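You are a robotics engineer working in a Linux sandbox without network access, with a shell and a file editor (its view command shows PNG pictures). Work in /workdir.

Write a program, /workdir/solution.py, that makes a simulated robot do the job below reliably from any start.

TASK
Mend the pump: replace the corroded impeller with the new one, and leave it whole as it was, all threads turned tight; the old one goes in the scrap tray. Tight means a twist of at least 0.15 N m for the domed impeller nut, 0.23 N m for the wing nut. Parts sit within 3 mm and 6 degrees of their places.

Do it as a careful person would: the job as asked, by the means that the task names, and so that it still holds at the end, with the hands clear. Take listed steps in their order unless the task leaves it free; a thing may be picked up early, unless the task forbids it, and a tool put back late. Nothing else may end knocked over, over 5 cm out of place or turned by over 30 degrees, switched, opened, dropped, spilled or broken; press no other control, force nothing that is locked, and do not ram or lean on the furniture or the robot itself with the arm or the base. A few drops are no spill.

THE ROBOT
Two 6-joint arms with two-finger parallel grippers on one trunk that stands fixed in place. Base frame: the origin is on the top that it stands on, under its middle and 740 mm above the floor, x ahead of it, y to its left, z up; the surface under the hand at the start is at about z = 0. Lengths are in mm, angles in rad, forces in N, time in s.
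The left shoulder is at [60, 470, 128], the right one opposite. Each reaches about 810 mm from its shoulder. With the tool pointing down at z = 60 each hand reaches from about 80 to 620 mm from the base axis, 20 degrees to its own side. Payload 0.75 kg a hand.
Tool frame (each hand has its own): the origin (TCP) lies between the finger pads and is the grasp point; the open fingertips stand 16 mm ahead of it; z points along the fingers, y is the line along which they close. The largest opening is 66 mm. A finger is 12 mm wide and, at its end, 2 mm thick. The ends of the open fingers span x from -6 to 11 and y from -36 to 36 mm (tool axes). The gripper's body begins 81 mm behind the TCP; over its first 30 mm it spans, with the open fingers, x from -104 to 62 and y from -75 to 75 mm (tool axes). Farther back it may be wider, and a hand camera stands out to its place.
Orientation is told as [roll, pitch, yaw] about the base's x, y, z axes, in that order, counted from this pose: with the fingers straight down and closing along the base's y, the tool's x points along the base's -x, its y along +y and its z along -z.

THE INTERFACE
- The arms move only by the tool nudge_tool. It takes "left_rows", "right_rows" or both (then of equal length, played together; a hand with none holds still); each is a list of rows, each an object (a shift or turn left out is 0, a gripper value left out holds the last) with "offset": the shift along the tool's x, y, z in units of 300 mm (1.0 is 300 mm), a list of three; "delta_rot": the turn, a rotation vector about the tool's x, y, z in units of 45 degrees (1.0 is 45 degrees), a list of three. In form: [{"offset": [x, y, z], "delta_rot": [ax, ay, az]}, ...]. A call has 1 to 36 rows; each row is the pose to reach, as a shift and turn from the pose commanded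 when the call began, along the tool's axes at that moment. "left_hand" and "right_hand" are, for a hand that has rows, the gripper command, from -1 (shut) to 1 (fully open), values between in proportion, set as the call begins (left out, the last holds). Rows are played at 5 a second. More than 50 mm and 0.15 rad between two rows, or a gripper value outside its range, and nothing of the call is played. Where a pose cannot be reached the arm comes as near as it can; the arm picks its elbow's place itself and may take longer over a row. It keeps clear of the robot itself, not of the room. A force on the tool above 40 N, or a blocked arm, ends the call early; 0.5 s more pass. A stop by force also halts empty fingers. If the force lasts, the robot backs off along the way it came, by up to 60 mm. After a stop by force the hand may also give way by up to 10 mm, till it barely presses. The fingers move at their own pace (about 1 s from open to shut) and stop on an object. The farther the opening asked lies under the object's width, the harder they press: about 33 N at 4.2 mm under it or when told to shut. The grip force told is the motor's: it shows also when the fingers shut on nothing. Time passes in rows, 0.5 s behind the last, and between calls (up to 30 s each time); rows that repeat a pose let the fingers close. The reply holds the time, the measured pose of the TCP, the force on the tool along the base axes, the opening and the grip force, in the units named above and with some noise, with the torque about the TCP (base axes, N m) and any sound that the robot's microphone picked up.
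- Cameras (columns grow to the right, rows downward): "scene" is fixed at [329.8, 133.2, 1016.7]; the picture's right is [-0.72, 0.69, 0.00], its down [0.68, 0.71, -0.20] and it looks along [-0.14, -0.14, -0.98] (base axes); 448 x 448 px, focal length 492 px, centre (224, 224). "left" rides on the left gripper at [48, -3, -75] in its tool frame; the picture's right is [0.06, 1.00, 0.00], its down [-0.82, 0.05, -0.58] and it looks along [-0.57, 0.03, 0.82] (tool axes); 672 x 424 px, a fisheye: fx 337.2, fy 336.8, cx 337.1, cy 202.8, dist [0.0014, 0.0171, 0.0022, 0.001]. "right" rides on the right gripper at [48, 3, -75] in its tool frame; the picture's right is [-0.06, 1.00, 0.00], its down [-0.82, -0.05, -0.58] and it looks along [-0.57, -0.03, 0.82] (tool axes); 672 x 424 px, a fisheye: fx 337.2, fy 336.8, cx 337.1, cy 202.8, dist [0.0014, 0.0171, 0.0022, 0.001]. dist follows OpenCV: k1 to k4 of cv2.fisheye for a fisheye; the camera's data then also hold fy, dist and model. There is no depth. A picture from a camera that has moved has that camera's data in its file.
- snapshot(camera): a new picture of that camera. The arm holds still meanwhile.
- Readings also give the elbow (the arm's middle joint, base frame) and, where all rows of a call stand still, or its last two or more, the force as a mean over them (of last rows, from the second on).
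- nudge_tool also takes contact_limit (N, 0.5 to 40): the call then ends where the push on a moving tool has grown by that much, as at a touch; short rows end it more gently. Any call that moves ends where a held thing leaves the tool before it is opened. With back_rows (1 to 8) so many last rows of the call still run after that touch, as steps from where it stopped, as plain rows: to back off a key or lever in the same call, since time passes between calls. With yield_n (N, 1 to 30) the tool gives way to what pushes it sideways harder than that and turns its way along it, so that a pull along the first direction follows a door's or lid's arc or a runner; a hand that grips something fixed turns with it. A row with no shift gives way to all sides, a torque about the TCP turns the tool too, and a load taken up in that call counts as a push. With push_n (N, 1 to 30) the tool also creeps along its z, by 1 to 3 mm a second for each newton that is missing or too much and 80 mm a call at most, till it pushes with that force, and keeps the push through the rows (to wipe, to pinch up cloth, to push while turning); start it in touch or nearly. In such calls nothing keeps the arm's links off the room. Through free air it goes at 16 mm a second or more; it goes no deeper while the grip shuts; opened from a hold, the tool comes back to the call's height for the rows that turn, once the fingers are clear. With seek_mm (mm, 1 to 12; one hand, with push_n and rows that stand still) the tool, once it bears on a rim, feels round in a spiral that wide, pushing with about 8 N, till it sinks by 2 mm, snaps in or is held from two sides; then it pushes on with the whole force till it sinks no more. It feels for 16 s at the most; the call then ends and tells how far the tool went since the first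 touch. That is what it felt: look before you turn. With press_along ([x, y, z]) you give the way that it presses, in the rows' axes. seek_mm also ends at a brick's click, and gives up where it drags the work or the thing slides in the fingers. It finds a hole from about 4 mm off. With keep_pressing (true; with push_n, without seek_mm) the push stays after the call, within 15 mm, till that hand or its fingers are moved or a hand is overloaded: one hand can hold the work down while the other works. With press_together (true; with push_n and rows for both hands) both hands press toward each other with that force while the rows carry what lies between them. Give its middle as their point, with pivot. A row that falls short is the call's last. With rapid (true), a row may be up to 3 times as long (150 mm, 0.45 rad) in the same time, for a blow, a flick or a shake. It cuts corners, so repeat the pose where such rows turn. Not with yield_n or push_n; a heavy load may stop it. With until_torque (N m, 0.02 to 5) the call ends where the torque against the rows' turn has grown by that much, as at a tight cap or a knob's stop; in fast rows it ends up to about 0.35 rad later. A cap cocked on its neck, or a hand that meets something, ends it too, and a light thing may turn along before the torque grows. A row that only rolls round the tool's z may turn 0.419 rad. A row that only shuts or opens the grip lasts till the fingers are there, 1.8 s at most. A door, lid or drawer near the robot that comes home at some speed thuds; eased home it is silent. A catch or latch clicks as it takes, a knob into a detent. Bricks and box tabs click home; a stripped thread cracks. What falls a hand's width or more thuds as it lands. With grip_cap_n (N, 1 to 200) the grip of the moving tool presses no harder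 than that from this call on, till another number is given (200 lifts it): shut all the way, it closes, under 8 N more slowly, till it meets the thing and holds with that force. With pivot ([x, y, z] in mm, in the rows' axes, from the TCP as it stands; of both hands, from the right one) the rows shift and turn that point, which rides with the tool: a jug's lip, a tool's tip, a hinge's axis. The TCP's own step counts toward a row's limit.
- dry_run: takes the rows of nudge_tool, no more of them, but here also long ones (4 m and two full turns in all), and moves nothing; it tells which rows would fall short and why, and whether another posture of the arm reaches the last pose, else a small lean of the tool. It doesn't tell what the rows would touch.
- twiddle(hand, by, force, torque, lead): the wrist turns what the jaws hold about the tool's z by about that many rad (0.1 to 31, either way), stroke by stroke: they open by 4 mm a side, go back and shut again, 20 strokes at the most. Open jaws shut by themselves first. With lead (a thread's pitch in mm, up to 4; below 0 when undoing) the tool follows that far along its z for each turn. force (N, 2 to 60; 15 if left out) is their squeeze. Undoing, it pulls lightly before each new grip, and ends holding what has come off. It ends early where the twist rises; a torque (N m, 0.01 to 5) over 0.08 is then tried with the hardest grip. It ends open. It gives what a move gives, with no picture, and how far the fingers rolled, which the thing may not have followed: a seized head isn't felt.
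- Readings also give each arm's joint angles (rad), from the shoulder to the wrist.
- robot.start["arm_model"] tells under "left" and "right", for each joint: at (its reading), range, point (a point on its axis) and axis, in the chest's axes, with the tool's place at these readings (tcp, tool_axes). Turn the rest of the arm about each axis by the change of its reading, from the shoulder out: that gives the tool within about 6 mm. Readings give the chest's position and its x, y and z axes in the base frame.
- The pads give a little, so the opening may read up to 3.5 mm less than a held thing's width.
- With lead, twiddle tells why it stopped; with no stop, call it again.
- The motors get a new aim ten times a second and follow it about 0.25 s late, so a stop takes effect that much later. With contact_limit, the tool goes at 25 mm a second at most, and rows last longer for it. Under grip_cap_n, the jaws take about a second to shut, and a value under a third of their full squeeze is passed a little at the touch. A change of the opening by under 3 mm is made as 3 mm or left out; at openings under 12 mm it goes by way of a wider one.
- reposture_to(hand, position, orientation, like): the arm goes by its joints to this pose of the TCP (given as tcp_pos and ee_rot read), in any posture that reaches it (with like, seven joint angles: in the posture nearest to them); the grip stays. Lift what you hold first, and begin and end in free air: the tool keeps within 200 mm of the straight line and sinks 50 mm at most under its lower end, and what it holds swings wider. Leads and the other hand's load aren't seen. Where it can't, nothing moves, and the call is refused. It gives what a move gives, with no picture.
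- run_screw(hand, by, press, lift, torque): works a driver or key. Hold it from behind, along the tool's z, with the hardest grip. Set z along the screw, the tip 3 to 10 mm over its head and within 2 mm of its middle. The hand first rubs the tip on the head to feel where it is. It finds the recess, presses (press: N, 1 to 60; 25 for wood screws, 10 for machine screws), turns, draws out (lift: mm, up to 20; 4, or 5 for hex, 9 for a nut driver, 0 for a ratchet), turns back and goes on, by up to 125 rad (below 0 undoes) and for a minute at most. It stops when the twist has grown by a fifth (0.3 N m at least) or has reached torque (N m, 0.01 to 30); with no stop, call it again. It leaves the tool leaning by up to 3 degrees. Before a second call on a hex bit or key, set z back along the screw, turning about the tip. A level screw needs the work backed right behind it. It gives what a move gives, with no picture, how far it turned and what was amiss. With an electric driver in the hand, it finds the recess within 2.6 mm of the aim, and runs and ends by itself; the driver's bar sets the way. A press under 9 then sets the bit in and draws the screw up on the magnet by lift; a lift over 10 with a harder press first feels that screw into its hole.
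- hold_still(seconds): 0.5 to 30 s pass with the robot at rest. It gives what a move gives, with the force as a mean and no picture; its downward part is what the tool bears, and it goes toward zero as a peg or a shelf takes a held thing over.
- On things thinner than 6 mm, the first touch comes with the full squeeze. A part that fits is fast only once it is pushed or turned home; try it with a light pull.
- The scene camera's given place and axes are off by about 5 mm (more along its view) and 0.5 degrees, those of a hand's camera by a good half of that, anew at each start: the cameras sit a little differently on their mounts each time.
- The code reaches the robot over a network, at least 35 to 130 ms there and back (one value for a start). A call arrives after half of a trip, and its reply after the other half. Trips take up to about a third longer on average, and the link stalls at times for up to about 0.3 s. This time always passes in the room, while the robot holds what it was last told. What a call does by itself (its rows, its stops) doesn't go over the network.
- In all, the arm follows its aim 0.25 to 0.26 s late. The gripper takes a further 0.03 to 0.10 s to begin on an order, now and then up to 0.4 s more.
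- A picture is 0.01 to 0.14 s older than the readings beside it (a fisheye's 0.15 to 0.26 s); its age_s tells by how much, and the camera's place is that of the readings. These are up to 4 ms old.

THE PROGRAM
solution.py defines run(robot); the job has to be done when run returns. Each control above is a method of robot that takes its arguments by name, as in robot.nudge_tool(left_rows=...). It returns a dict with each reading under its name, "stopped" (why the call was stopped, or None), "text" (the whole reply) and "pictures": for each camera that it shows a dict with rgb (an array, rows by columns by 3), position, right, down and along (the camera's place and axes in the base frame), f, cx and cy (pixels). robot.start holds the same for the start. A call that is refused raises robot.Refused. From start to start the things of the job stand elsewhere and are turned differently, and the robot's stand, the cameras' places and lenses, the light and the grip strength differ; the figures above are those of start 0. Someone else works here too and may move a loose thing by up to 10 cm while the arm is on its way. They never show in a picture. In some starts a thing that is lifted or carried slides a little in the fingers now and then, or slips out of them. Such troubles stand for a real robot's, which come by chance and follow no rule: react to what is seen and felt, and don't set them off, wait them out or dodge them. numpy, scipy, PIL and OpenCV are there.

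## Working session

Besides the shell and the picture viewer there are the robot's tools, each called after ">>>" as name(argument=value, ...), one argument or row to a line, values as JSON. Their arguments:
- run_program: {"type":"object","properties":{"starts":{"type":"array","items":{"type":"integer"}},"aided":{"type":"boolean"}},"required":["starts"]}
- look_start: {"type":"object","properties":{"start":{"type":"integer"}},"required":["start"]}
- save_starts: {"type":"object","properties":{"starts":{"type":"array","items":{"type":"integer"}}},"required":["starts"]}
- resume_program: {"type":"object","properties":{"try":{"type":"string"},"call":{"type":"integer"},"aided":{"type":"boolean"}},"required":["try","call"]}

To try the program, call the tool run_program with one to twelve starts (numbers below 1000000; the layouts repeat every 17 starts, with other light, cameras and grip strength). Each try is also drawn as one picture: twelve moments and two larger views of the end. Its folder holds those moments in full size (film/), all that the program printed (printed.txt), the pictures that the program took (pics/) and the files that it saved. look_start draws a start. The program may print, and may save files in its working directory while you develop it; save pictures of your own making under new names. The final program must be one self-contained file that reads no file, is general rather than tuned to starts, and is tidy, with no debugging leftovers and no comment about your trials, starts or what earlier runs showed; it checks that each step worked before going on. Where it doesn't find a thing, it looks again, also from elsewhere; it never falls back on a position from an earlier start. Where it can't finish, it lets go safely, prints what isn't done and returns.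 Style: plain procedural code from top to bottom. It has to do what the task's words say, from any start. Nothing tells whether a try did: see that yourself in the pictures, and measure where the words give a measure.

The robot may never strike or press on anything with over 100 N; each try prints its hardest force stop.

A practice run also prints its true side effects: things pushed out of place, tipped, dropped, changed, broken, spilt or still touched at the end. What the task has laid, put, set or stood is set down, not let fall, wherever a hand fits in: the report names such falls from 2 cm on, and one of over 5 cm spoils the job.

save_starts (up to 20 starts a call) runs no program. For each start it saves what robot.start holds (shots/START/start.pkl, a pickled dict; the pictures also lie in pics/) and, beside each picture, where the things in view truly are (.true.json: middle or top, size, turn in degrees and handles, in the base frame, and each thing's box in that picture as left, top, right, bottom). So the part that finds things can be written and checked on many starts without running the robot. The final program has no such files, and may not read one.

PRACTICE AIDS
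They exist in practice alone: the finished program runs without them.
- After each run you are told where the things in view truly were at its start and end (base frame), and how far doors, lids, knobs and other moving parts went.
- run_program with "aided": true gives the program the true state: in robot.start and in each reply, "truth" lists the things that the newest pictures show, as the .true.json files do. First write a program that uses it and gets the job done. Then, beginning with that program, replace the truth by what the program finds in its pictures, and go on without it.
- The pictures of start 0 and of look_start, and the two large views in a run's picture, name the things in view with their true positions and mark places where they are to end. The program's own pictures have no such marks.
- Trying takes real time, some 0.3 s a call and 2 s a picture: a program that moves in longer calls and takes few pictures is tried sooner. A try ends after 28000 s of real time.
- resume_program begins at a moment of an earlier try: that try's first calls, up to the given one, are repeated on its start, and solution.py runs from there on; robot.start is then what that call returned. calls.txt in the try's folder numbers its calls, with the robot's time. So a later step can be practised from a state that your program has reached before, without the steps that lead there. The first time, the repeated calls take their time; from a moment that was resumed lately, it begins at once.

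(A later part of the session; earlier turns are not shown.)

```bash
cd /workdir/dev; sed -n 1,440p main.py
```

```text
TRAY = shape([loop(corners(-75, 75, -65, 65), z, 18) for z in (0, 32)] + [loop(corners(-72, 72, -62, 62), z, 18) for z in (4, 32)],
             [prism(corners(*c), 0, 32) for c in ((-75, 75, -65, -62), (-75, 75, 62, 65), (-75, -72, -65, 65), (72, 75, -65, 65))]
             + [prism(corners(-75, 75, -65, 65), -3, 4)], middle=(0, 0, 16))
OPEN_PUMP = MOTOR.solids + FLANGE.solids + SHAFT.solids + moved_solids(frame([0, 0, 107]), IMPELLER.solids)
MARK = np.array([(x, y, 29.8) for x in (-1, 0, 1) for y in (-40, -37, -34)])
PITCH = 1.25
THREAD = 12 * PI
STUD_TOP = 138.0
PAD = 13.5


def bulk(*posts):
    """Points on the flanks and tops of upright posts (x, y, radius, height), to keep clear of."""
    rings = []
    for x, y, r, top in posts:
        rings += [((x, y), r, z) for z in np.linspace(0, top, int(top / 15) + 2)] + [((x, y), s, top) for s in np.arange(r, 0, -12)]
    return np.vstack([arc(c, r, z, int(r / 1.6) + 4)[:, :3] for c, r, z in rings])


def grid(x0, x1, y0, y1, step=10):
    x, y = np.mgrid[x0:x1:step, y0:y1:step]
    return np.dstack([x, y, 0 * x]).astype(float)


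MOTOR_BULK = np.vstack([bulk((0, 0, 46, 97), (0, -48, 21, 73), *[(*c, 7, 12) for c in BOLTS]), lozenge(96)[::3, :3], lozenge(85)[::3, :3],
                        grid(-66, 67, -61, 62, 11).reshape(-1, 3) + [0, 0, 6]]
                       + [line((x, 0, 96), (x, 0, STUD_TOP + 3), 8)[:, :3] for x in (-STUD - 4, 0, STUD + 4)])


def grasp(pinch, ahead=0.0, yaw=0.0, tilt=0.0, deep=0.0):
    """The tool's pose in the frame of a part that it pinches so high above its foot, so far ahead along the tool's x and so much deeper than its pads."""
    return frame([0, 0, pinch], rot([0, 0, yaw]) @ DOWN @ rot([0, tilt, 0])) @ frame([-ahead, 0, deep - PAD])


def holds(pinch, ahead, width, yaws, tilts, cost=0.0, deep=0.0):
    return [SimpleNamespace(T=grasp(pinch, ahead, yaw, tilt, deep), width=width, leeway=2.5, cost=cost + abs(tilt)) for yaw in yaws for tilt in tilts]


def list_things():
    """What is known of each thing: `rests` are the ways it can lie, `tips` the leans from which it rocks upright,
    `period` is the turn after which it looks alike and `faint` the least score of a good fit."""
    def thing(name, seat=None, mounted=True, rests=(frame(),), tips=(0.2,), faint=0.45, **kind):
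        return SimpleNamespace(name=name, seat=seat, mounted=mounted, rests=rests, tips=tips, faint=faint,
                               T=None, hand=None, held=None, lost=False, left=0.0, turn=0.0, **kind)
    any_way, along, across, rolls = np.arange(24) * PI / 12, (0, PI), (-PI / 2, PI / 2), (0, -0.2, 0.2, -0.38, 0.38)
    slight, steep, all_round = (0, -0.2, 0.2, -0.36, 0.36), (-0.5, 0.5, -0.65, 0.65, -0.76, 0.76, -0.89), np.arange(-21, 21) * 0.15
    wing = dict(shape=WING_NUT, colour='brass', area=330, bulk=bulk((0, 0, 17, 22)), room=42, period=PI, threaded=True, pinch=5.5, width=15.7, opening=42,
                holds=holds(5.5, 0, 15.7, along, [0]) + holds(7, 3, 15.7, along, all_round, 3)
                + holds(16, 3, 33, np.add.outer(across, rolls).ravel(), all_round, 5, 2.6) + holds(15, 3, 33, across, all_round, 7, -1),
                rests=[frame(R=rot([a, 0, 0]) @ rot([0, 0, b])) for a, b in [(0, 0)] + [(PI / 2, b) for b in rolls] + [(2.1, 0), (PI, 0)]], tips=(0.15, 0.3, 0.45))
    impeller = dict(shape=IMPELLER, area=2200, bulk=bulk((0, 0, 28, 10), (0, 0, 11, 20)), room=48, period=PI / 3, threaded=False, pinch=17.0, opening=42,
                    holds=holds(17, 3, 22.3, any_way, slight + steep) + holds(5, 3, 55, any_way[::2], PI + np.array(slight + steep), 3),
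                    rests=[frame(), frame(R=DOWN)])
    S.wings = [thing('wing nut', (x, 0, 127), **wing) for x, _ in STUDS]
    S.casing = thing('casing', (0, 0, 96), shape=CASING, colour='blue', area=8000, room=82, period=PI, threaded=False,
                     bulk=bulk((0, 0, 44, 29), (0, 0, 18, 57), (0, 55, 12, 25), *[(*c, 12, 31) for c in STUDS]), pinch=37.5, opening=55,
                     holds=holds(37.5, 2.5, 35.3, across, slight[:3]) + holds(37.5, 2.5, 35.3, along, slight[:3], 0.5) + holds(44, 3, 35.3, any_way[::2], slight + steep, 3))
    S.dome = thing('domed nut', (0, 0, 127), shape=DOMED_NUT, colour='steel', area=380, bulk=bulk((0, 0, 10, 19)), room=42, period=0.1,
                   threaded=True, pinch=6.3, width=18.6, opening=35, faint=0.38, tips=(0.15, 0.3, 0.45),
                   holds=holds(6.3, 0, 18.6, any_way, [0]) + holds(7.5, 3, 18.6, any_way[::2], all_round, 3, 1.0),
                   rests=[frame(R=rot([a, 0, 0])) for a in (0, PI / 2, PI)])
    S.old = thing('corroded impeller', (0, 0, 107), colour='green', faint=0.33, **impeller)
    S.new = thing('new impeller', (0, 0, 107), False, colour='brass', faint=0.4, tips=(0.3, 0.7, 1.0, 1.15, 1.27), **impeller)
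    S.tray = thing('scrap tray', None, False, shape=TRAY, colour='red', area=17000, room=110, period=PI,
                   bulk=np.vstack([TRAY.edges[:, :3], bulk((0, 0, 50, 4))]))
    S.things = [*S.wings, S.casing, S.dome, S.old, S.new, S.tray]
    S.clutter, S.wood, S.scenes, S.main = np.zeros((0, 3)), {}, [], None


def load(hand):
    return next((part for part in S.things if part.hand == hand), None)


def seat(part, above=0.0):
    return pump_pose() @ frame(np.add(part.seat, [0, 0, above]))


def off_axis(p):
    return norm(p[:2] - pump_pose()[:2, 3])


def where(part):
    """A thing's pose: in a hand, on the pump (a nut has `left` radians to go to its seat) or where it was last seen."""
    if part.hand:
        return tool(part.hand) @ part.held
    return swung(seat(part, np.clip(part.left, 0, THREAD) * PITCH / (2 * PI)), part.turn) if part.mounted else part.T


def pump_shape():
    """The pump as it now stands."""
    pieces = [(MOTOR, frame())]
    if S.casing.mounted:
        pieces += [(CASING, frame(S.casing.seat))] + [(WING_HUB, inv(pump_pose()) @ where(nut)) for nut in S.wings if nut.mounted]
    else:
        pieces += [(FLANGE, frame())] + [(SHAFT, frame())] * (not S.old.mounted and not S.new.mounted)
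    return joined(*pieces)


# ---------------------------------------------------------------- seeing

def look_up(pic, image, P):
    """The image's values where the picture shows the points P, and which of them it shows."""
    C = apply(inv(pic.pose), P)
    uv = project(pic, C)
    shown = in_picture(pic, uv) & (C[:, 2] > 0) & ~hidden(C, np.zeros(3), pic.blocks)
    u, v = np.where(shown[:, None], uv, 0).round().astype(int).T
    return image[v, u], shown


def tints(pic):
    """Red over green, green over blue, and brightness, as logarithms."""
    if pic.tints is None:
        red, green, blue = cv2.split(np.log(cv2.GaussianBlur(pic.rgb.astype(np.float32), (0, 0), 1.2) + 6))
        pic.tints = np.dstack([red - green, green - blue, green])
    return pic.tints


def learn_wood(pics):
    """The bench's tint in each camera, from which all colours are counted."""
    for camera in {pic.hand for pic in pics}:
        samples = [look_up(pic, tints(pic), grid(40, 280, -380, 380).reshape(-1, 3)) for pic in pics if pic.hand == camera]
        S.wood[camera] = np.median(np.vstack([values[shown] for values, shown in samples]), 0)


def coloured(pic, colour):
    red, yellow, light = cv2.split(tints(pic) - S.wood[pic.hand])
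    masks = {'blue': red + yellow < -0.6, 'red': (red > 0.1) & (red - yellow > 0.3), 'brass': (yellow > 0.22) & (red < 0.35) | (pic.rgb[..., 0] > 250),
             'green': (red < -0.16) & (yellow > -0.2), 'grey': (red + yellow < -0.14) & (red + yellow > -0.6)}
    masks['steel'] = masks['grey'] & (light > -0.55)
    return (masks[colour] if colour in masks else ~np.any([*masks.values(), light < -1.4], 0)).astype(np.uint8)


def blobs(pic, mask, area, z):
    """Where the mask's patches of about this area lie, if they are at the height z."""
    v, u = np.mgrid[0:mask.shape[0]:4, 0:mask.shape[1]:4]
    ground = apply(inv(pic.pose), on_level(pic, np.c_[u.ravel(), v.ravel()] + 1.5, 0))
    mask = mask * cv2.resize(np.uint8(~hidden(ground, np.zeros(3), pic.blocks).reshape(u.shape)), mask.shape[::-1], interpolation=cv2.INTER_NEAREST)
    _, _, stats, middles = cv2.connectedComponentsWithStats(cv2.morphologyEx(mask, cv2.MORPH_CLOSE, np.ones((3, 3))))
    P = on_level(pic, middles, z)
    size = stats[:, 4] * (norm(P - pic.pose[:3, 3], axis=1) / pic.f[0]) ** 2 / area
    return P[(size > 0.3) & (size < 2.2) & (stats[:, 4] > 40) & (np.abs(P[:, 0] - 150) < 400) & (np.abs(P[:, 1]) < 560)]


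def fit_near(pic, thing, poses, reach, spread, tries=4):
    """The best fit of a shape near any of these poses, with its own pose in the base frame."""
    fit = search(pic, [inv(pic.pose) @ T for T in poses], thing, reach, spread, tries)
    fit.pose = pic.pose @ fit.T
    return fit


def middle(thing):
    return apply(where(thing), thing.shape.middle)


def settled(T, thing):
    """The pose T, tipped about the thing's middle into the way that it lies on a flat top, unless it leans on something."""
    if thing is S.dome and abs(T[2, 2]) < 0.98:
        T = T @ upright([0, 0, 0], np.arctan2(-T[2, 0], T[2, 1]))
    ups = [a * rest[2, :3] for rest in thing.rests for a in ([1, 1, 1], [-1, -1, 1])]
    tip = np.cross(max(ups, key=lambda up: up @ T[2, :3]), T[2, :3])
    return T @ twist(np.r_[0, 0, 0, tip], thing.shape.middle) if norm(tip) < 0.12 or in_the_open(thing, T) else T


def in_the_open(thing, T):
    """Whether a thing at T has nothing near it to lean on."""
    return not S.main or cKDTree(obstacles(thing)[:, :2]).query(apply(T, thing.bulk)[:, :2])[0].min() > 8


def lying_at(thing, p, step):
    """All ways in which a thing can lie with its middle at the point p."""
    poses = [swung(rest, a) for rest in thing.rests for a in np.arange(0, thing.period if abs(rest[2, 2]) > 0.9 else 2 * PI, step)]
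    return [frame(p - apply(T, thing.shape.middle)) @ T for T in poses]


def see_pump(pic, hints=()):
    """Fit the pump in a hand's picture and learn from it how that arm and the pump stand to each other."""
    own, blocks = 14 * HANDS.index(pic.hand), pic.blocks
    S.P[own:own + 8, own:own + 8] += 6e-4 ** 2 * np.eye(8)
    thing, slack = pump_shape(), np.array([0.5, 0.5, 0.4, 0.003, 0.003, 0.003])
    expect = lambda x: inv(camera_pose(pic, x)) @ pump_pose(x)
    T, H = foresee(expect, thing.middle)
    spread = H @ S.P @ H.T + np.diag(np.square(2 * slack))
    doubt = np.sqrt(np.diag(spread))
    reach = int(np.clip(3 * doubt[:3].max() * pic.f[0] / norm(apply(T, thing.middle)), 12, 70))
    draws = S.dice.multivariate_normal(np.zeros(6), spread, int(np.clip(2000 * doubt[3:].max() - 20, 0, 90)))
    fit = search(pic, [T, *hints] + [T @ twist(x, thing.middle) for x in draws], thing, reach, spread, 2 + len(draws) // 10)
    miss = untwist(inv(T) @ fit.T, thing.middle)
    if fit.score < 0.45 + 0.001 * len(draws) or fit.count < 60 or miss @ np.linalg.solve(spread, miss) > 40:
        return False
    learn(expect, fit, thing.middle, slack)
    place_camera(pic)
    pic.blocks = blocks
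    return True


def marked_side(pics, T):
    """The casing's pose T or its half turn, whichever has the yellow mark in the right place."""
    yellow = []
    poses = T, T @ upright([0, 0, 0], PI)
    for pose in poses:
        samples = [look_up(pic, tints(pic)[..., 1], apply(pose, MARK)) for pic in pics]
        yellow.append(max([values[shown].mean() for values, shown in samples if shown.any()], default=-0.1))
    return poses[np.argmax(yellow)]


def keyed_side(pic, T):
    """Of the six poses in which the impeller's vanes look alike, the one that puts the keyway where the picture has it."""
    poses = [T @ upright([0, 0, 0], k * PI / 3) for k in range(6 if lean(T) < 0.7 else 1)]
    scores = [refine(pic, inv(pic.pose) @ pose, KEYWAY, [0.2] * 3 + [0.005] * 3, (1, 1)).score for pose in poses]
    return poses[np.argmax(scores)] if max(scores) > scores[0] + 0.1 else T


def fit_pump_at(pic, p):
    """The best fit of the pump near the point p, with the camera's own place and tilt still in doubt."""
    thing, spread = pump_shape(), [15, 15, 15, 0.1, 0.1, 0.1]
    fit = fit_near(pic, thing, [upright([*p[:2], 0], a) for a in np.arange(0, PI, 0.2)], 30, spread)
    for size in (1, 0.6, 0.4):
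        draws = S.dice.normal(0, size, (40, 6)) * [0, 0, 18, 0.07, 0.07, 0.05]
        poses = [fit.pose @ upright([0, 0, 0], k * PI) @ twist(x, thing.middle) for k, x in enumerate(draws)]
        fit = max(fit, fit_near(pic, thing, poses, 16, spread, 5), key=lambda f: f.merit)
    return fit


def find_pump(pics):
    """Find the pump in the hands' pictures; whether both hands have seen it."""
    fits = sorted(((fit_pump_at(pic, p), pic) for pic in pics for p in blobs(pic, coloured(pic, 'blue'), 10000, 105)), key=lambda f: -f[0].merit)
    if not fits or fits[0][0].score < 0.48:
        return False
    S.x[28:31] = *apply(fits[0][0].pose, [0, 0, 110])[:2], heading(fits[0][0].pose)
    seen = [pic for fit, pic in fits if see_pump(pic, [fit.T @ upright([0, 0, 0], PI * round((heading(fit.pose) - S.x[30]) / PI))])]
    for pic in pics:
        place_camera(pic)
    S.x[30] = heading(marked_side(seen, seat(S.casing)))
    return {pic.hand for pic in seen} == set(HANDS)


def shows(pic, colour, P):
    """The share of the points P that have this colour, of those that the picture shows; and those that have not."""
    has, shown = look_up(pic, coloured(pic, colour), P)
    return (has[shown].sum() + 1) / (shown.sum() + 1), P[shown & (has == 0)]


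def contrast(pic, thing, T):
    """How much more of the thing's colour the picture has inside its outline at T than in a ring round it."""
    centre = apply(T, thing.shape.middle)
    spokes = apply(T, thing.shape.edges[::3, :3]) - centre
    ring = arc(O, 1.25 * norm(spokes, axis=1).max(), 0, 30)[:, :3] @ np.linalg.svd([centre - pic.pose[:3, 3]])[2][::-1]
    return shows(pic, thing.colour, centre + 0.7 * spokes)[0] - shows(pic, thing.colour, centre + ring)[0]


def without_others(pic, thing):
    """The picture with the known parts blocked out that might be taken for this thing."""
    view = SimpleNamespace(**vars(pic))
    for other in (*S.wings, S.dome, S.old, S.new):
        alike = other.colour == thing.colour or not other.mounted
        if alike and other is not thing and not other.lost and not other.hand and where(other) is not None:
            fit = fit_near(pic, other.shape, [where(other)], 15, [4, 4, 3, 0.02, 0.02, 0.1], 1)
            T, margin = (fit.T, 1.0) if fit.score > other.faint and fit.count > 90 else (inv(pic.pose) @ where(other), 4.0)
            view.blocks = view.blocks + [solid(apply(T, other.shape.edges[::3, :3]), margin)]
    return view


def impossible(thing, T):
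    """Whether a thing at T would be sunk in the bench, or the domed nut in the pump, whose own steel looks much like it."""
    p = np.r_[apply(inv(pump_pose()) @ T, thing.shape.middle), 1]
    return underside(thing, T) < -9 or thing is S.dome and any((planes @ p).max() < 6 for planes in OPEN_PUMP)


def fit_coloured(pic, thing, poses, reach, spread, tries):
    """The best fit of a thing near these poses, scored by its colour too."""
    fit = fit_near(pic, thing.shape, poses, reach, spread, tries)
    bonus = min(0.3 * (contrast(pic, thing, fit.pose) - 0.6), 0.08) - impossible(thing, fit.pose)
    fit.score, fit.merit = fit.score + bonus, fit.merit + bonus * fit.count
    return fit


def fit_loose(pic, thing, poses, reach, shift, any_lean):
    """Fit a loose thing near these poses, leaving out what the pump hides; with `any_lean`, however it may lean on its neighbours."""
    view = SimpleNamespace(**vars(pic))
    if off_axis(poses[0][:3, 3]) > 12:
        view.blocks = pic.blocks + moved_solids(inv(pic.pose) @ pump_pose(), pump_shape().solids)
    fits = [fit_coloured(view, thing, list(same_rest), reach, [shift, shift, 3, 0.025, 0.025, 0.1], 5)
            for _, same_rest in groupby(poses, lambda T: T[2, :3].round(2).tolist())]
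    flat = fit = max(fits, key=lambda f: f.merit)
    for size in (0.25, 0.5, 0.25, 0.12) if any_lean and not in_the_open(thing, fit.pose) else ():
        draws = S.dice.normal(0, 1, (max(80, len(poses)), 6)) * [2, 2, 4, size, size, size]
        poses = [poses[k % len(poses)] @ twist(x, thing.shape.middle) for k, x in enumerate(draws)]
        fit = max(fit, fit_coloured(view, thing, poses, reach, [5, 5, 5, 0.2, 0.2, 0.2], 10), key=lambda f: f.merit)
        poses = [fit.pose]
    return fit if fit.merit > 1.2 * flat.merit + 2 else flat


def find(thing, pics, ruled_out=(), near=None, within=np.inf):
    """Find a thing on the bench or on top of the pump by its colour and outline, so far at most from the point `near`."""
    barred = cKDTree(np.vstack([S.clutter[S.clutter[:, 2] > 90], S.robot_bulk[S.robot_bulk[:, 2] < 40]])[:, :2])
    best, most = None, -np.inf
    for pic in pics:
        pic = without_others(pic, thing)
        for top in (0,) if thing.T is None else (0, 100, 112, 126):
            for p in blobs(pic, coloured(pic, thing.colour), thing.area, top + thing.shape.middle[2]):
                away = 0 if near is None else norm(p[:2] - near[:2])
                possible = off_axis(p) < 70 if top else off_axis(p) > thing.room and barred.query(p[:2])[0] > 9
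                if possible and away < within and sum(norm(p - q) < 20 for q in ruled_out) < 2:
                    fit = fit_loose(pic, thing, lying_at(thing, p, 0.22), int(0.3 * thing.room), 8, False)
                    if fit.score > thing.faint - 0.08 and fit.count > 40 and fit.merit - 0.05 * away > most:
                        best, most = fit, fit.merit - 0.05 * away
    if best:
        thing.T = settled(best.pose, thing)
    return best is not None


def see_loose(pic, thing, wide=False):
    """Fit a thing near where it is thought to lie; with `wide`, whichever way it lies."""
    pic = without_others(pic, thing)
    fit = fit_loose(pic, thing, [thing.T], 24, 4, False)
    if wide:
        other = fit_loose(pic, thing, lying_at(thing, middle(thing), 0.18), 52, 4, True)
        fit = other if other.merit > fit.merit + 5 or fit.score < thing.faint else fit
    if fit.score < thing.faint or fit.count < 50:
        return False
    thing.T = settled(keyed_side(pic, fit.pose) if thing is S.new else fit.pose, thing)
    if wide and thing is S.casing:
        thing.T = marked_side([pic], thing.T)
    return True


def look(hand):
    """A picture from a hand, which also shows anew how its load sits in the fingers."""
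    pic, part = snapshot(hand), load(hand)
    if part:
        slides = [twist(np.array([0, 0, dz, 0, a, 0]), np.array([3, 0, PAD])) for dz in (0, 4, 10) for a in (-0.3, -0.12, 0, 0.12, 0.3)]
        fits = [fit_near(pic, part.shape, [pic.tool @ part.held], 12, [2, 2, 2, 0.02, 0.02, 0.06], 2),
                fit_near(pic, part.shape, [pic.tool @ slide @ part.held for slide in slides], 30, [4, 4, 4, 0.1, 0.1, 0.1], 5)]
        for fit in sorted(fits, key=lambda f: -f.merit - 8 * (f is fits[0])):
            held = inv(pic.tool) @ fit.pose
            if fit.score > part.faint and abs(held[1, 2]) < 0.1 and abs(apply(held, [0, 0, part.pinch])[1]) < 2.5:
                part.held = inv(pic.tool) @ keyed_side(pic, fit.pose) if part is S.new else held
                break
        pic.blocks += moved_solids(inv(pic.mount) @ part.held, part.shape.solids)
    return pic


# ---------------------------------------------------------------- room to move

def shoulder(hand):
    return apply(S.chest, S.arms[hand].points[1])


def bearing(hand, p):
    d = p[:2] - shoulder(hand)[:2]
    return np.arctan2(d[1], d[0])


def wrist(hand, T):
    return apply(T @ inv(S.arms[hand].tool), S.arms[hand].points[4])


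def posture(hand, T):
    """How much of the arm's length a pose of the tool takes, and how far it bends the wrist."""
    arm = S.arms[hand]
    upper, fore = norm(arm.points[2] - arm.points[1]), norm(arm.points[4] - arm.points[2])
    d = wrist(hand, T) - shoulder(hand)
    slope = np.arcsin(d[2] / norm(d)) - np.arccos(np.clip((fore ** 2 + d @ d - upper ** 2) / (2 * fore * norm(d)), -1, 1))
    return norm(d) / (upper + fore), np.arccos(np.r_[d[:2] / norm(d[:2]) * np.cos(slope), np.sin(slope)] @ T[:3, 2])


def robot_bulk():
    """The trunk's foot and leaning mast, and the feet of the arms."""
    mast = [arc((-15 - 0.322 * (z - 137), 0), 22, z, 12)[:, :3] for z in range(137, 480, 15)]
    feet = [(*shoulder(hand)[:2], r, top) for hand in HANDS for r, top in ((105, 30), (60, 170))]
    return np.vstack([bulk((0, 0, 45, 110), (-5, 0, 30, 140), *feet), *mast])


def map_bench(pics):
    """Note what else stands on the bench: where no picture shows it bare. The wider a thing's foot, the taller it is taken to be."""
    cells = grid(-300, 560, -520, 521)
    taken = np.ones(cells.shape[:2], bool)
    for pic in pics:
        bare, shown = look_up(pic, cv2.erode(coloured(pic, 'bare'), np.ones((5, 5))), cells.reshape(-1, 3))
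        taken &= ~(shown & (bare > 0)).reshape(taken.shape)
    S.clutter = np.zeros((0, 3))
    taken &= cKDTree(obstacles()[:, :2]).query(cells[..., :2])[0] > 22
    taken = cv2.morphologyEx(cv2.morphologyEx(np.uint8(taken), cv2.MORPH_OPEN, np.ones((3, 3))), cv2.MORPH_CLOSE, np.ones((7, 7)))
    cells[..., 2] = np.minimum(15 + 19 * cv2.distanceTransform(taken, cv2.DIST_L2, 3), 270)
    S.clutter = cells[taken > 0]


def obstacles(*leave_out, pump=True):
    placed = [apply(where(thing), thing.bulk) for thing in S.things
              if thing not in leave_out and not thing.hand and not thing.lost and (pump or not thing.mounted)]
    return np.vstack([S.robot_bulk, S.clutter, *placed] + ([apply(pump_pose(), MOTOR_BULK)] if pump else []))


def hand_boxes(opening, between):
    """The hand as boxes (x, y either way and z, each from and to); the fingers leave a gap of `between`."""
    side, inner = opening / 2, max(between / 2, 0)
    return np.array([[-4.5, 10.3, inner, side + 6, 8, 16.3], [-8.5, 12.5, inner, side + 10.5, -3, 8], [-17, 18, inner, side + 20, -28, -3],
                     [-24, 21, 0, side + 31, -78, -28], [-30, 32, 0, 76, -100, -78],
                     [-118, -30, 0, 28, -140, -88], [32, 64, 0, 10, -100, -70], [-35, 35, 0, 35, -230, -100]])


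def distances(T, opening, points, between=0.0):
    """How far the nearer points are from the hand at the pose T."""
    x0, x1, y0, y1, z0, z1 = hand_boxes(opening, between).T[..., None]
    x, y, z = apply(inv(T), points[norm(points[:, :2] - T[:2, 3], axis=1) < 220]).T
    return np.sqrt((x - np.clip(x, x0, x1)) ** 2 + (abs(y) - np.clip(abs(y), y0, y1)) ** 2 + (z - np.clip(z, z0, z1)) ** 2).min(0)


def clearance(T, opening, points, between=0.0):
    """The room round the hand at the pose T, with the bench counted in, which the fingertips may all but touch."""
    x0, x1, _, y1, _, z1 = np.vstack([hand_boxes(opening, 0)[3:], [-1.3, 8.5, 0, opening / 2, 0, 16.3]]).T
    lowest = T[2, 3] + np.minimum(x0 * T[2, 0], x1 * T[2, 0]) - y1 * abs(T[2, 1]) + z1 * T[2, 2]
    return min(distances(T, opening, points, between).min(initial=30), lowest[:-1].min(), 30 * (lowest[-1] > 0.5))


def tall_clutter():
    """The cells of clutter that may belong to something tall."""
    tall = S.clutter[S.clutter[:, 2] > 90, :2]
    return S.clutter[cKDTree(tall).query(S.clutter[:, :2])[0] < 60] if len(tall) else S.clutter[:0]


def level(part=None):
    """The height at which the TCP passes over the pump with this part."""
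    return (168 if S.casing.mounted else 160) + PAD + (part.pinch if part else 5)


def upward_wrist(T):
    """Whether the fingers point down, more or less, and close about level."""
    return T[2, 2] < -0.37 and abs(T[2, 1]) < 0.4


def unease(hand, T, opening, points, walls):
    """How badly a pose suits a hand that comes down and in along its fingers; infinite where it cannot be taken."""
    x, y, _ = wrist(hand, T)
    past_the_mast = x < 45 and y * shoulder(hand)[1] < 0
    if past_the_mast or not upward_wrist(T):
        return np.inf
    out = backed(T, 50)
    high = at_height(out, max(level(), out[2, 3])) if T[2, 2] < -0.9 else raised(out, 35)
    reach, bend = np.array([posture(hand, pose) for pose in (T, high)]).T
```

```bash
cd /workdir/dev; sed -n 440,860p main.py
```

```text
    reach, bend = np.array([posture(hand, pose) for pose in (T, high)]).T
    wound = abs(wrap(heading(T) - bearing(hand, T[:3, 3])))
    if reach.max() > 0.975 or wound > 2.75 or bend.max() > 2.12 or bend.min() < 0.3:
        return np.inf
    room = min(clearance(pose, opening, points, opening - 26) for pose in (T, backed(T, 12), backed(T, 25), out, raised(out, 45)))
    crowding = np.count_nonzero(distances(T, opening, walls * [1, 1, 0] + [0, 0, T[2, 3] + 95]) < 15)
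    strain = 20 * max(reach.max() - 0.88, 0) + 3 * max(0.7 - bend.min(), 0) + 0.1 * wound + 4 * (1 + T[2, 2]) + 5 * abs(T[2, 1])
    return np.inf if room < 2 else 0.003 * (30 - room) ** 2 + 12 / room + 0.05 * crowding + strain


def home(hand):
    return downward(shoulder(hand) * [1, 0.85, 0] + [250, 0, 320])


def within_reach(hand, T):
    start = home(hand)
    q = solve_arm(hand, start, S.arms[hand].at)
    return q is not None and route(hand, T, 60, start, q) is not None


def clear_way(hand, path, points):
    """Whether the hand and its load keep clear of the points along a path."""
    part, tree = load(hand), cKDTree(points)
    poses = [true_pose(hand, q, S.x)[0] for q in path]
    return all(clearance(T, 66, points) > 5 and (not part or tree.query(apply(T @ part.held, part.bulk))[0].min() > 10) for T in poses)


def round_pump(part, inner, outer):
    """Stops for a load between a pose over the pump and one beside it. It crosses the pump's edge between the studs
    and on the side away from the trunk, where the bench is open, and goes round from there."""
    pump = pump_pose() @ upright([0, 0, 0], PI * (inv(pump_pose())[1, 3] > 0))
    p, q = ((inv(pump) @ T @ part.held)[:2, 3] for T in (inner, outer))
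    first, last = np.clip(np.arctan2(*(p + 0.1 * q)), -0.7, 0.7), np.arctan2(*q)
    angles = np.linspace(first, last, int(np.ceil(abs(last - first) / 0.8 - 0.06)), endpoint=False)
    return [frame(pump[:3, :2] @ ((85 + 0.7 * part.room) * np.array([np.sin(a), np.cos(a)]) - p)) @ inner for a in angles]


def ways(hand, start, goal):
    """Ways up, across and down to the goal, each as the stops before it; the lower and safer ones come first."""
    part = load(hand)
    top = level(part)
    lifted = lambda T, z: at_height(T, max(T[2, 3], z))
    inner, outer = sorted((start, goal), key=lambda T: off_axis(T[:3, 3]))
    if part and off_axis(inner[:3, 3]) < 75 < off_axis(outer[:3, 3]):
        for z in (max(top - 90, outer[2, 3]), top):
            stops = [lifted(inner, top)] + [at_height(T, z if k else top) for k, T in enumerate(round_pump(part, inner, outer))] + [lifted(outer, z)]
            yield stops if inner is start else stops[::-1]
    low = [(z, 0) for z in (top - 105, top - 70) if max(start[2, 3], goal[2, 3]) < z + 25]
    for z, outward in low + [(top, 0), (top, 40), (top + 35, 0), (top + 35, 80), (top + 35, 150), (top + 70, 0)]:
        up, over = lifted(start, z), lifted(goal, z)
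        yield [up] + [frame((up[:3, 3] + over[:3, 3]) / 2 + [outward, 0, 0], up[:3, :3])] * bool(outward) + [over]


def way_to(hand, goal):
    """A path to the goal that keeps clear of everything; None if there is none."""
    start = tool(hand)
    miss = gap(start, goal)
    if (norm(miss[:2]) < 20 or norm(miss[:3]) < 45) and norm(miss[3:]) < 0.2:
        path = route(hand, goal, 15)
        return path and path + path[-1:] * (len(path) > 1)
    points = obstacles() if S.main else S.robot_bulk
    for stops in ways(hand, start, goal):
        path, at = [S.arms[hand].q], start
        for stop in stops + [goal]:
            leg = route(hand, stop, 35, at, path[-1])
            if leg is None or stop is not stops[0] and stop is not goal and not clear_way(hand, leg[:-1], points):
                break
            path, at = path + (leg + leg[-1:]) * bool(norm(gap(at, stop)) > 1e-6), stop
        else:
            return path[1:]
    return None


def travel(hand, goal, opening=None):
    """Go to the goal by a clear way; the other hand makes way first."""
    other = HANDS[1 - HANDS.index(hand)]
    if S.main and norm(tool(other)[:3, 3] - home(other)[:3, 3]) > 40 and norm(goal[:3, 3] - home(hand)[:3, 3]) > 1:
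        travel(other, home(other))
    path = way_to(hand, goal)
    if not path:
        raise Mishap(f'the {hand} hand finds no clear way to {goal[:3, 3].round()}')
    play(hand, path + path[-1:], opening=None if load(hand) else opening)


def free_spot(part, hands):
    """A piece of bare bench near the pump and away from the edges, in reach of these hands, with room for the part and the gripper.
    The best places are kept for the casing and the domed nut while these have still to come off."""
    points = obstacles(part)
    for first in (S.casing, S.dome) if S.old.mounted else ():
        if first is part:
            break
        if first.mounted:
            points = np.vstack([points, bulk((*free_spot(first, [S.main])[:2], first.room - 20, 30))])
    ground = ConvexHull(np.vstack([S.robot_bulk[S.robot_bulk[:, 2] < 1], apply(pump_pose(), MOTOR_BULK), apply(S.tray.T, S.tray.bulk)])[:, :2])
    cells = grid(-100, 450, -450, 451).reshape(-1, 3)
    overhang = (cells[:, :2] @ ground.equations[:, :2].T + ground.equations[:, 2]).max(1) + 0.6 * part.room
    spare = cKDTree(points[:, :2]).query(cells[:, :2])[0] - part.room
    head_room = cKDTree(np.vstack([points[points[:, 2] > 80], tall_clutter()])[:, :2]).query(cells[:, :2])[0]
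    reach = np.array([norm(cells[:, :2] - shoulder(hand)[:2], axis=1) for hand in hands])
    cost = (norm(cells - pump_pose()[:3, 3], axis=1) / 100 + np.maximum(20 - spare, 0) / 20 + np.maximum(130 - head_room, 0) / 15
            + np.maximum(reach.max(0) - 450, 0) / 30 + np.maximum(220 - reach.min(0), 0) / 30
            + np.maximum(overhang, 0) / 60 + np.maximum(60 - cells[:, 0], 0) / 30)
    cost[(spare < 0) | (head_room < 88) | (reach.max(0) > 600) | (overhang > 100)] = np.inf
    if not np.isfinite(cost).any():
        raise Failed(f'there is no room to set the {part.name} down')
    return cells[cost.argmin()]


# ---------------------------------------------------------------- looking for things

def look_round(hand, p, z, back=0.0):
    """Pictures four ways round from above the point p, as far as the hand can get there."""
    yaws = bearing(hand, np.array(p)) + np.array([-0.75, -0.25, 0.25, 0.75]) * PI
    if wrap(heading(tool(hand)) - bearing(hand, tool(hand)[:3, 3])) > 0:
        yaws = yaws[::-1]
    for yaw in yaws:
        T = downward([*p[:2], z], yaw) @ frame([back, 0, 0])
        if way_to(hand, T):
            travel(hand, T, 66)
            yield look(hand)


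def overview():
    """A picture of the whole bench, with the hands out of the way."""
    for hand in HANDS:
        travel(hand, home(hand))
    pic = snapshot('scene')
    pic.pose = S.scenes[0].pose if S.scenes else pic.pose
    return pic


def newcomers(part):
    """Where the scene camera shows something of the part's size, off its seat, that was there neither at first nor before this step."""
    pic = overview()
    changes = [pic.tones - earlier.tones for earlier in S.scenes]
    new = np.uint8(np.min([norm(change - np.median(change, (0, 1)), axis=2) for change in changes], 0) > 25)
    own = apply(inv(pic.pose) @ seat(part), part.shape.middle)
    cv2.circle(new, project(pic, own)[0].astype(int).tolist(), int((part.room - 25) * pic.f[0] / own[2]), 0, -1)
    low, high = (blobs(pic, new, 1.3 * part.area, top + part.shape.middle[2]) for top in (0, 110))
    low = low[~hidden(low, pic.pose[:3, 3], moved_solids(pump_pose(), OPEN_PUMP))]
    return [*low, *[p for p in high if off_axis(p) < 70]]


def views(p):
    """Pictures of the bench round the point p from ever more places."""
    hands = sorted(HANDS, key=lambda hand: norm(shoulder(hand)[:2] - p[:2]))
    yield from look_round(hands[0], p, 225, 30)
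    for hand in hands:
        yield from look_round(hand, shoulder(hand) * [1, 0.5, 0] + [90, 0, 0], 320)
    yield overview()


def inspect(part):
    """Look at a part from close by, to see exactly how it lies."""
    points, walls, p = obstacles(part), tall_clutter(), middle(part)
    screen = moved_solids(pump_pose(), pump_shape().solids) if off_axis(p) > 12 else []
    options = []
    for away, tilt in ((58, 0), (58, 0.5), (58, -0.5), (110, 0), (110, 0.5), (110, -0.5), (170, 0)):
        for hand in HANDS:
            for yaw in np.arange(12) * PI / 6:
                T = backed(downward(p, yaw) @ frame(R=rot([0, tilt, 0])), away)
                cost = unease(hand, T, part.opening, points, walls) + posture(hand, T)[0] + away / 25 + S.dice.random()
                cost += abs(tilt) + 0.3 * abs(wrap(yaw - heading(tool(hand))))
                if np.isfinite(cost):
                    options.append((cost + 20 * hidden(apply(part.T, part.bulk), (T @ S.arms[hand].mount)[:3, 3], screen).mean(), hand, T))
    for _, hand, T in sorted(options, key=lambda option: option[0])[:12]:
        if within_reach(hand, T) and way_to(hand, T):
            travel(hand, T, part.opening)
            return see_loose(look(hand), part, wide=True)
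    return False


def back_on_pump(pic, part):
    """Whether a part that was let go has come to rest on its stud or shaft."""
    heights = (0, 7.7) if part.threaded else (0,)
    turns = np.arange(0, part.period, 0.15) if part.threaded else (0,)
    fit = fit_near(pic, part.shape, [swung(seat(part, z), a) for z in heights for a in turns], 8, [1, 1, 3, 0.02, 0.02, 0.1])
    off = apply(inv(seat(part)) @ fit.pose, [0, 0, 0])
    if fit.score < part.faint + 0.03 or norm(off[:2]) > 2.5 or off[2] > heights[-1] + 6:
        return False
    part.mounted, part.left = True, max(off[2], 0) * 2 * PI / PITCH * part.threaded
    part.turn = (heading(fit.pose) - heading(seat(part))) * part.threaded
    return True


def seen_seated(part, hand):
    """Look whether a part that the hand has let go sits on its seat, and again from higher up if in doubt."""
    if back_on_pump(look(hand), part):
        return True
    move(hand, raised(tool(hand), 20), 10)
    pic = look(hand)
    see_pump(pic)
    return back_on_pump(pic, part)


def hunt(thing):
    """Find a thing that is not where it was thought to be: where the scene has changed, else by its looks."""
    thing.lost, ruled_out = True, []
    p = pump_pose()[:3, 3] if thing.T is None else middle(thing)
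    near_seat = thing.seat is not None and norm(seat(thing)[:2, 3] - p[:2]) < 15
    for place in sorted(newcomers(thing) if thing.seat else [], key=lambda place: norm(place - p))[:4]:
        thing.T = frame(place - thing.shape.middle)
        if inspect(thing):
            thing.lost = False
            return
    for count, pic in enumerate(views(p)):
        if pic.hand and near_seat and see_pump(pic) and back_on_pump(pic, thing):
            break
        if find(thing, [pic], ruled_out, p, 200 if count < 4 else np.inf):
            ruled_out.append(middle(thing))
            if thing is S.tray or inspect(thing):
                break
    else:
        raise Failed(f'the {thing.name} is nowhere to be seen')
    thing.lost = False


def survey():
    """Calibrate the cameras, find the pump, the tray and the new impeller, and map the bench."""
    S.robot_bulk = robot_bulk()
    pics = [overview()]
    for place in ([90, 0, 0], [190, 0, 0]):
        for hand in HANDS:
            for pic in look_round(hand, shoulder(hand) * [1, 0.5, 0] + place, 320):
                S.calibrated[hand] = S.calibrated[hand] or calibrate_mount(pic)
                place_camera(pic)
                pics.append(pic)
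            travel(hand, home(hand))
        learn_wood(pics)
        if all(S.calibrated.values()) and find_pump(pics[1:]):
            break
    else:
        raise Failed('the pump was not found')
    S.main = min(HANDS, key=lambda hand: norm(shoulder(hand) - pump_pose()[:3, 3]))
    fit = fit_near(pics[0], pump_shape(), [pump_pose()], 26, [12, 12, 8, 0.005, 0.005, 0.01])
    if fit.score > 0.5:
        pics[0].pose = pump_pose() @ inv(fit.T)
    S.scenes = pics[:1]
    for thing in (S.tray, S.new):
        thing.lost = not find(thing, pics)
    map_bench(pics)
    if S.tray.lost:
        hunt(S.tray)
    if S.new.lost or not inspect(S.new):
        hunt(S.new)


# ---------------------------------------------------------------- picking and placing

def over_seat(part, T):
    return norm(T[:2, 3] - seat(part)[:2, 3]) < 5


def underside(part, T):
    return apply(T, part.bulk if part is S.casing else part.shape.edges[:, :3])[:, 2].min()


def surroundings(part, T):
    """What the hand has to keep clear of when the part is at T."""
    points = obstacles(part, pump=not over_seat(part, T))
    return points[points[:, 2] > underside(part, T) + 2]


def askew(part, held):
    """Whether a part sits in the fingers so that it cannot be fitted: too steeply, or a nut off the wrist's axis."""
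    if part.threaded:
        return held[2, 2] > -np.cos(0.08) or abs(held[0, 3]) > 2.9 or held[2, 3] > PAD + part.pinch + 7
    return held[2, 2] > -np.cos(0.45)


def spread_for(part, width):
    return min(66, max(part.opening, width + 14))


def targets(part, held, spot):
    """Poses for a part that sits so in the fingers, each with its cost. With no spot, they are on its seat.
    On a spot, upright is best, then a lean from which it rocks upright, then any other way that it can lie."""
    yaws = np.arange(12) * PI / 6
    if spot is None:
        return [] if askew(part, held) else [(0, swung(seat(part), yaw)) for yaw in (yaws if part.threaded else [0])]
    out = []
    for rest in part.rests:
        for tip in {0.0} | {side * tip for tip in (part.tips if rest is part.rests[0] else part.tips[:2]) for side in (-1, 1)}:
            T = rest @ frame(R=rot(tip * held[1, :3]))
            T[:3, 3] -= [*apply(T, part.shape.middle)[:2], underside(part, T)]
            if upward_wrist(T @ inv(held)):
                out += [(25 * (1 - rest[2, 2]) + 8 * abs(tip), upright(spot, yaw) @ T) for yaw in yaws]
    return sorted(out, key=lambda target: target[0])


def best_target(part, hand, held, width, spot, turned_from, limit=np.inf):
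    """Of the part's targets, the one that suits the hand best, with its cost; None if none costs less than the limit."""
    points, walls, best = surroundings(part, seat(part) if spot is None else frame(spot)), tall_clutter(), None
    for cost, T in targets(part, held, spot):
        pose = T @ inv(held)
        if cost < limit:
            cost += unease(hand, pose, spread_for(part, width), points, walls) + 0.1 * abs(wrap(heading(pose) - turned_from))
            if cost < limit and within_reach(hand, pose) and within_reach(hand, backed(pose, 55)):
                limit, best = cost, T
    return best, limit


def rough_holds(part, T):
    """Holds that take a nut by its middle however it lies, only to get it into the open."""
    out = []
    for yaw in np.arange(24) * PI / 12:
        P = apply(upright([0, 0, 0], -yaw) @ T, part.shape.edges[:, :3])
        centre = upright([0, 0, 0], yaw) @ frame([P[:, 0].mean(), (P[:, 1].min() + P[:, 1].max()) / 2, P[:, 2].min()])
        out += [SimpleNamespace(T=inv(T) @ centre @ grasp(7.5, 3, 0, tilt), width=np.ptp(P[:, 1]), leeway=30, cost=10 + S.dice.random())
                for tilt in np.arange(-5, 7) * 0.15]
    return out


def plan(part, hand, spot, rough=False):
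    """The hold that best suits the part both where it is and at its target, with its cost; None if there is none."""
    source, walls = where(part), tall_clutter()
    if abs(underside(part, source)) < 4:
        source = raised(source, -underside(part, source))
    points = surroundings(part, source)
    ways = [(unease(hand, source @ hold.T, spread_for(part, hold.width), points, walls) + hold.cost, hold)
            for hold in (rough_holds(part, source) if rough else part.holds) if spot is not None or not askew(part, inv(hold.T))]
    best, least = None, np.inf
    for cost, hold in sorted(ways, key=lambda way: way[0]):
        pose = source @ hold.T
        if cost < least:
            target, more = best_target(part, hand, inv(hold.T), hold.width, spot, heading(pose), least - cost)
            if target is not None and within_reach(hand, pose) and within_reach(hand, backed(pose, 55)):
                best, least = hold, cost + more
    return best, least


def target_now(part, spot):
    """The best target for the part as it is now held."""
    return best_target(part, part.hand, part.held, S.now[part.hand + '_width'], spot, heading(tool(part.hand)))[0]


def shut_on(hand, width, under=2.5, over=2.5):
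    found = S.arms[hand].grip = relax(hand, 5, opening=0)[hand + '_width']
    if not max(width - under, 6) < found < width + over:
        raise Mishap(f'the fingers closed to {found} mm instead of {width}')


def lose(part, why):
    part.T, part.hand, part.mounted, part.lost = where(part), None, False, True
    raise Mishap(f'the {part.name} {why}')


def check_load(hand):
    """Tell from the opening whether the hand still holds its load as it took it. A wing nut may be left hanging by its wings."""
    part, arm, width = load(hand), S.arms[hand], S.now[hand + '_width']
    if part and width < max(arm.grip - 4, 2):
        if part.shape is not WING_NUT or not 2 < width < 6:
            lose(part, 'has slipped out of the fingers')
        part.held, arm.grip = raised(part.held, 8), width
        raise Mishap(f'the {part.name} hangs by its wings')


def take_over(part, hand, T):
    """Note that the hand now carries the part, which stands at T."""
    part.hand, part.held, part.mounted, part.lost = hand, inv(tool(hand)) @ T, False, False
    check_load(hand)
    weigh_anew(hand, part)
    look(hand)


def weigh_anew(hand, part):
    """A load changes how far the arm droops and sags."""
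    change = 0.008 if part is S.casing else 0.003
    S.arms[hand].doubt[1:5, 0, 0] += change ** 2
    own = 14 * HANDS.index(hand) + 6
    S.P[own:own + 2, own:own + 2] += (change / 4) ** 2 * np.eye(2)


def take(part, hand, hold):
    """Pick a part up or pull it off the pump."""
    for away in (34 if part.mounted else 50, 16):
        T = where(part)
        travel(hand, backed(T @ hold.T, away), spread_for(part, hold.width))
        pic = look(hand)
        if part.mounted:
            see_pump(pic)
        elif not see_loose(pic, part, wide=part.threaded and away > 16):
            part.lost = True
            raise Mishap(f'the {part.name} is not where it was')
        turned = gap(T, where(part))[3:]
        if norm(turned) > 0.5 or part.threaded and norm(turned[:2]) > 0.12:
            raise Mishap(f'the {part.name} lies otherwise than it seemed')
    T = where(part)
    move(hand, T @ hold.T, 6)
    trim(hand, T @ hold.T, 1.0)
    part.lost = not part.mounted
    shut_on(hand, hold.width, hold.leeway)
    take_over(part, hand, T)
    start = tool(hand)
    if over_seat(part, T):
        move(hand, raised(start, 50 if part is S.casing else 36), 4, free=False)
    else:
        move(hand, raised(backed(start, 40), 5), 12)
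    if tool(hand)[2, 3] < start[2, 3] + (38 if part is S.casing else 20):
        raise Mishap('it does not come away')


def urge(hand, start, step):
    """Send the hand up or down by a step, and farther while it neither moves nor feels a force; whether it has moved."""
    z = tool(hand)[2, 3]
    for share in (1, 1.6, 2.2):
        force = move(hand, at_height(start, z + share * step), 2.5, free=False)[hand + '_wrist_force'][2]
        if (tool(hand)[2, 3] - z) / step > 0.33:
            return True
        if force * np.sign(step) < -6.5:
            break
    return False


def press(hand, step):
    """Lower the hand in short steps, so that it never presses hard, until it goes no farther."""
    start = tool(hand)
    for _ in range(14):
        if not urge(hand, start, -step):
            return
```

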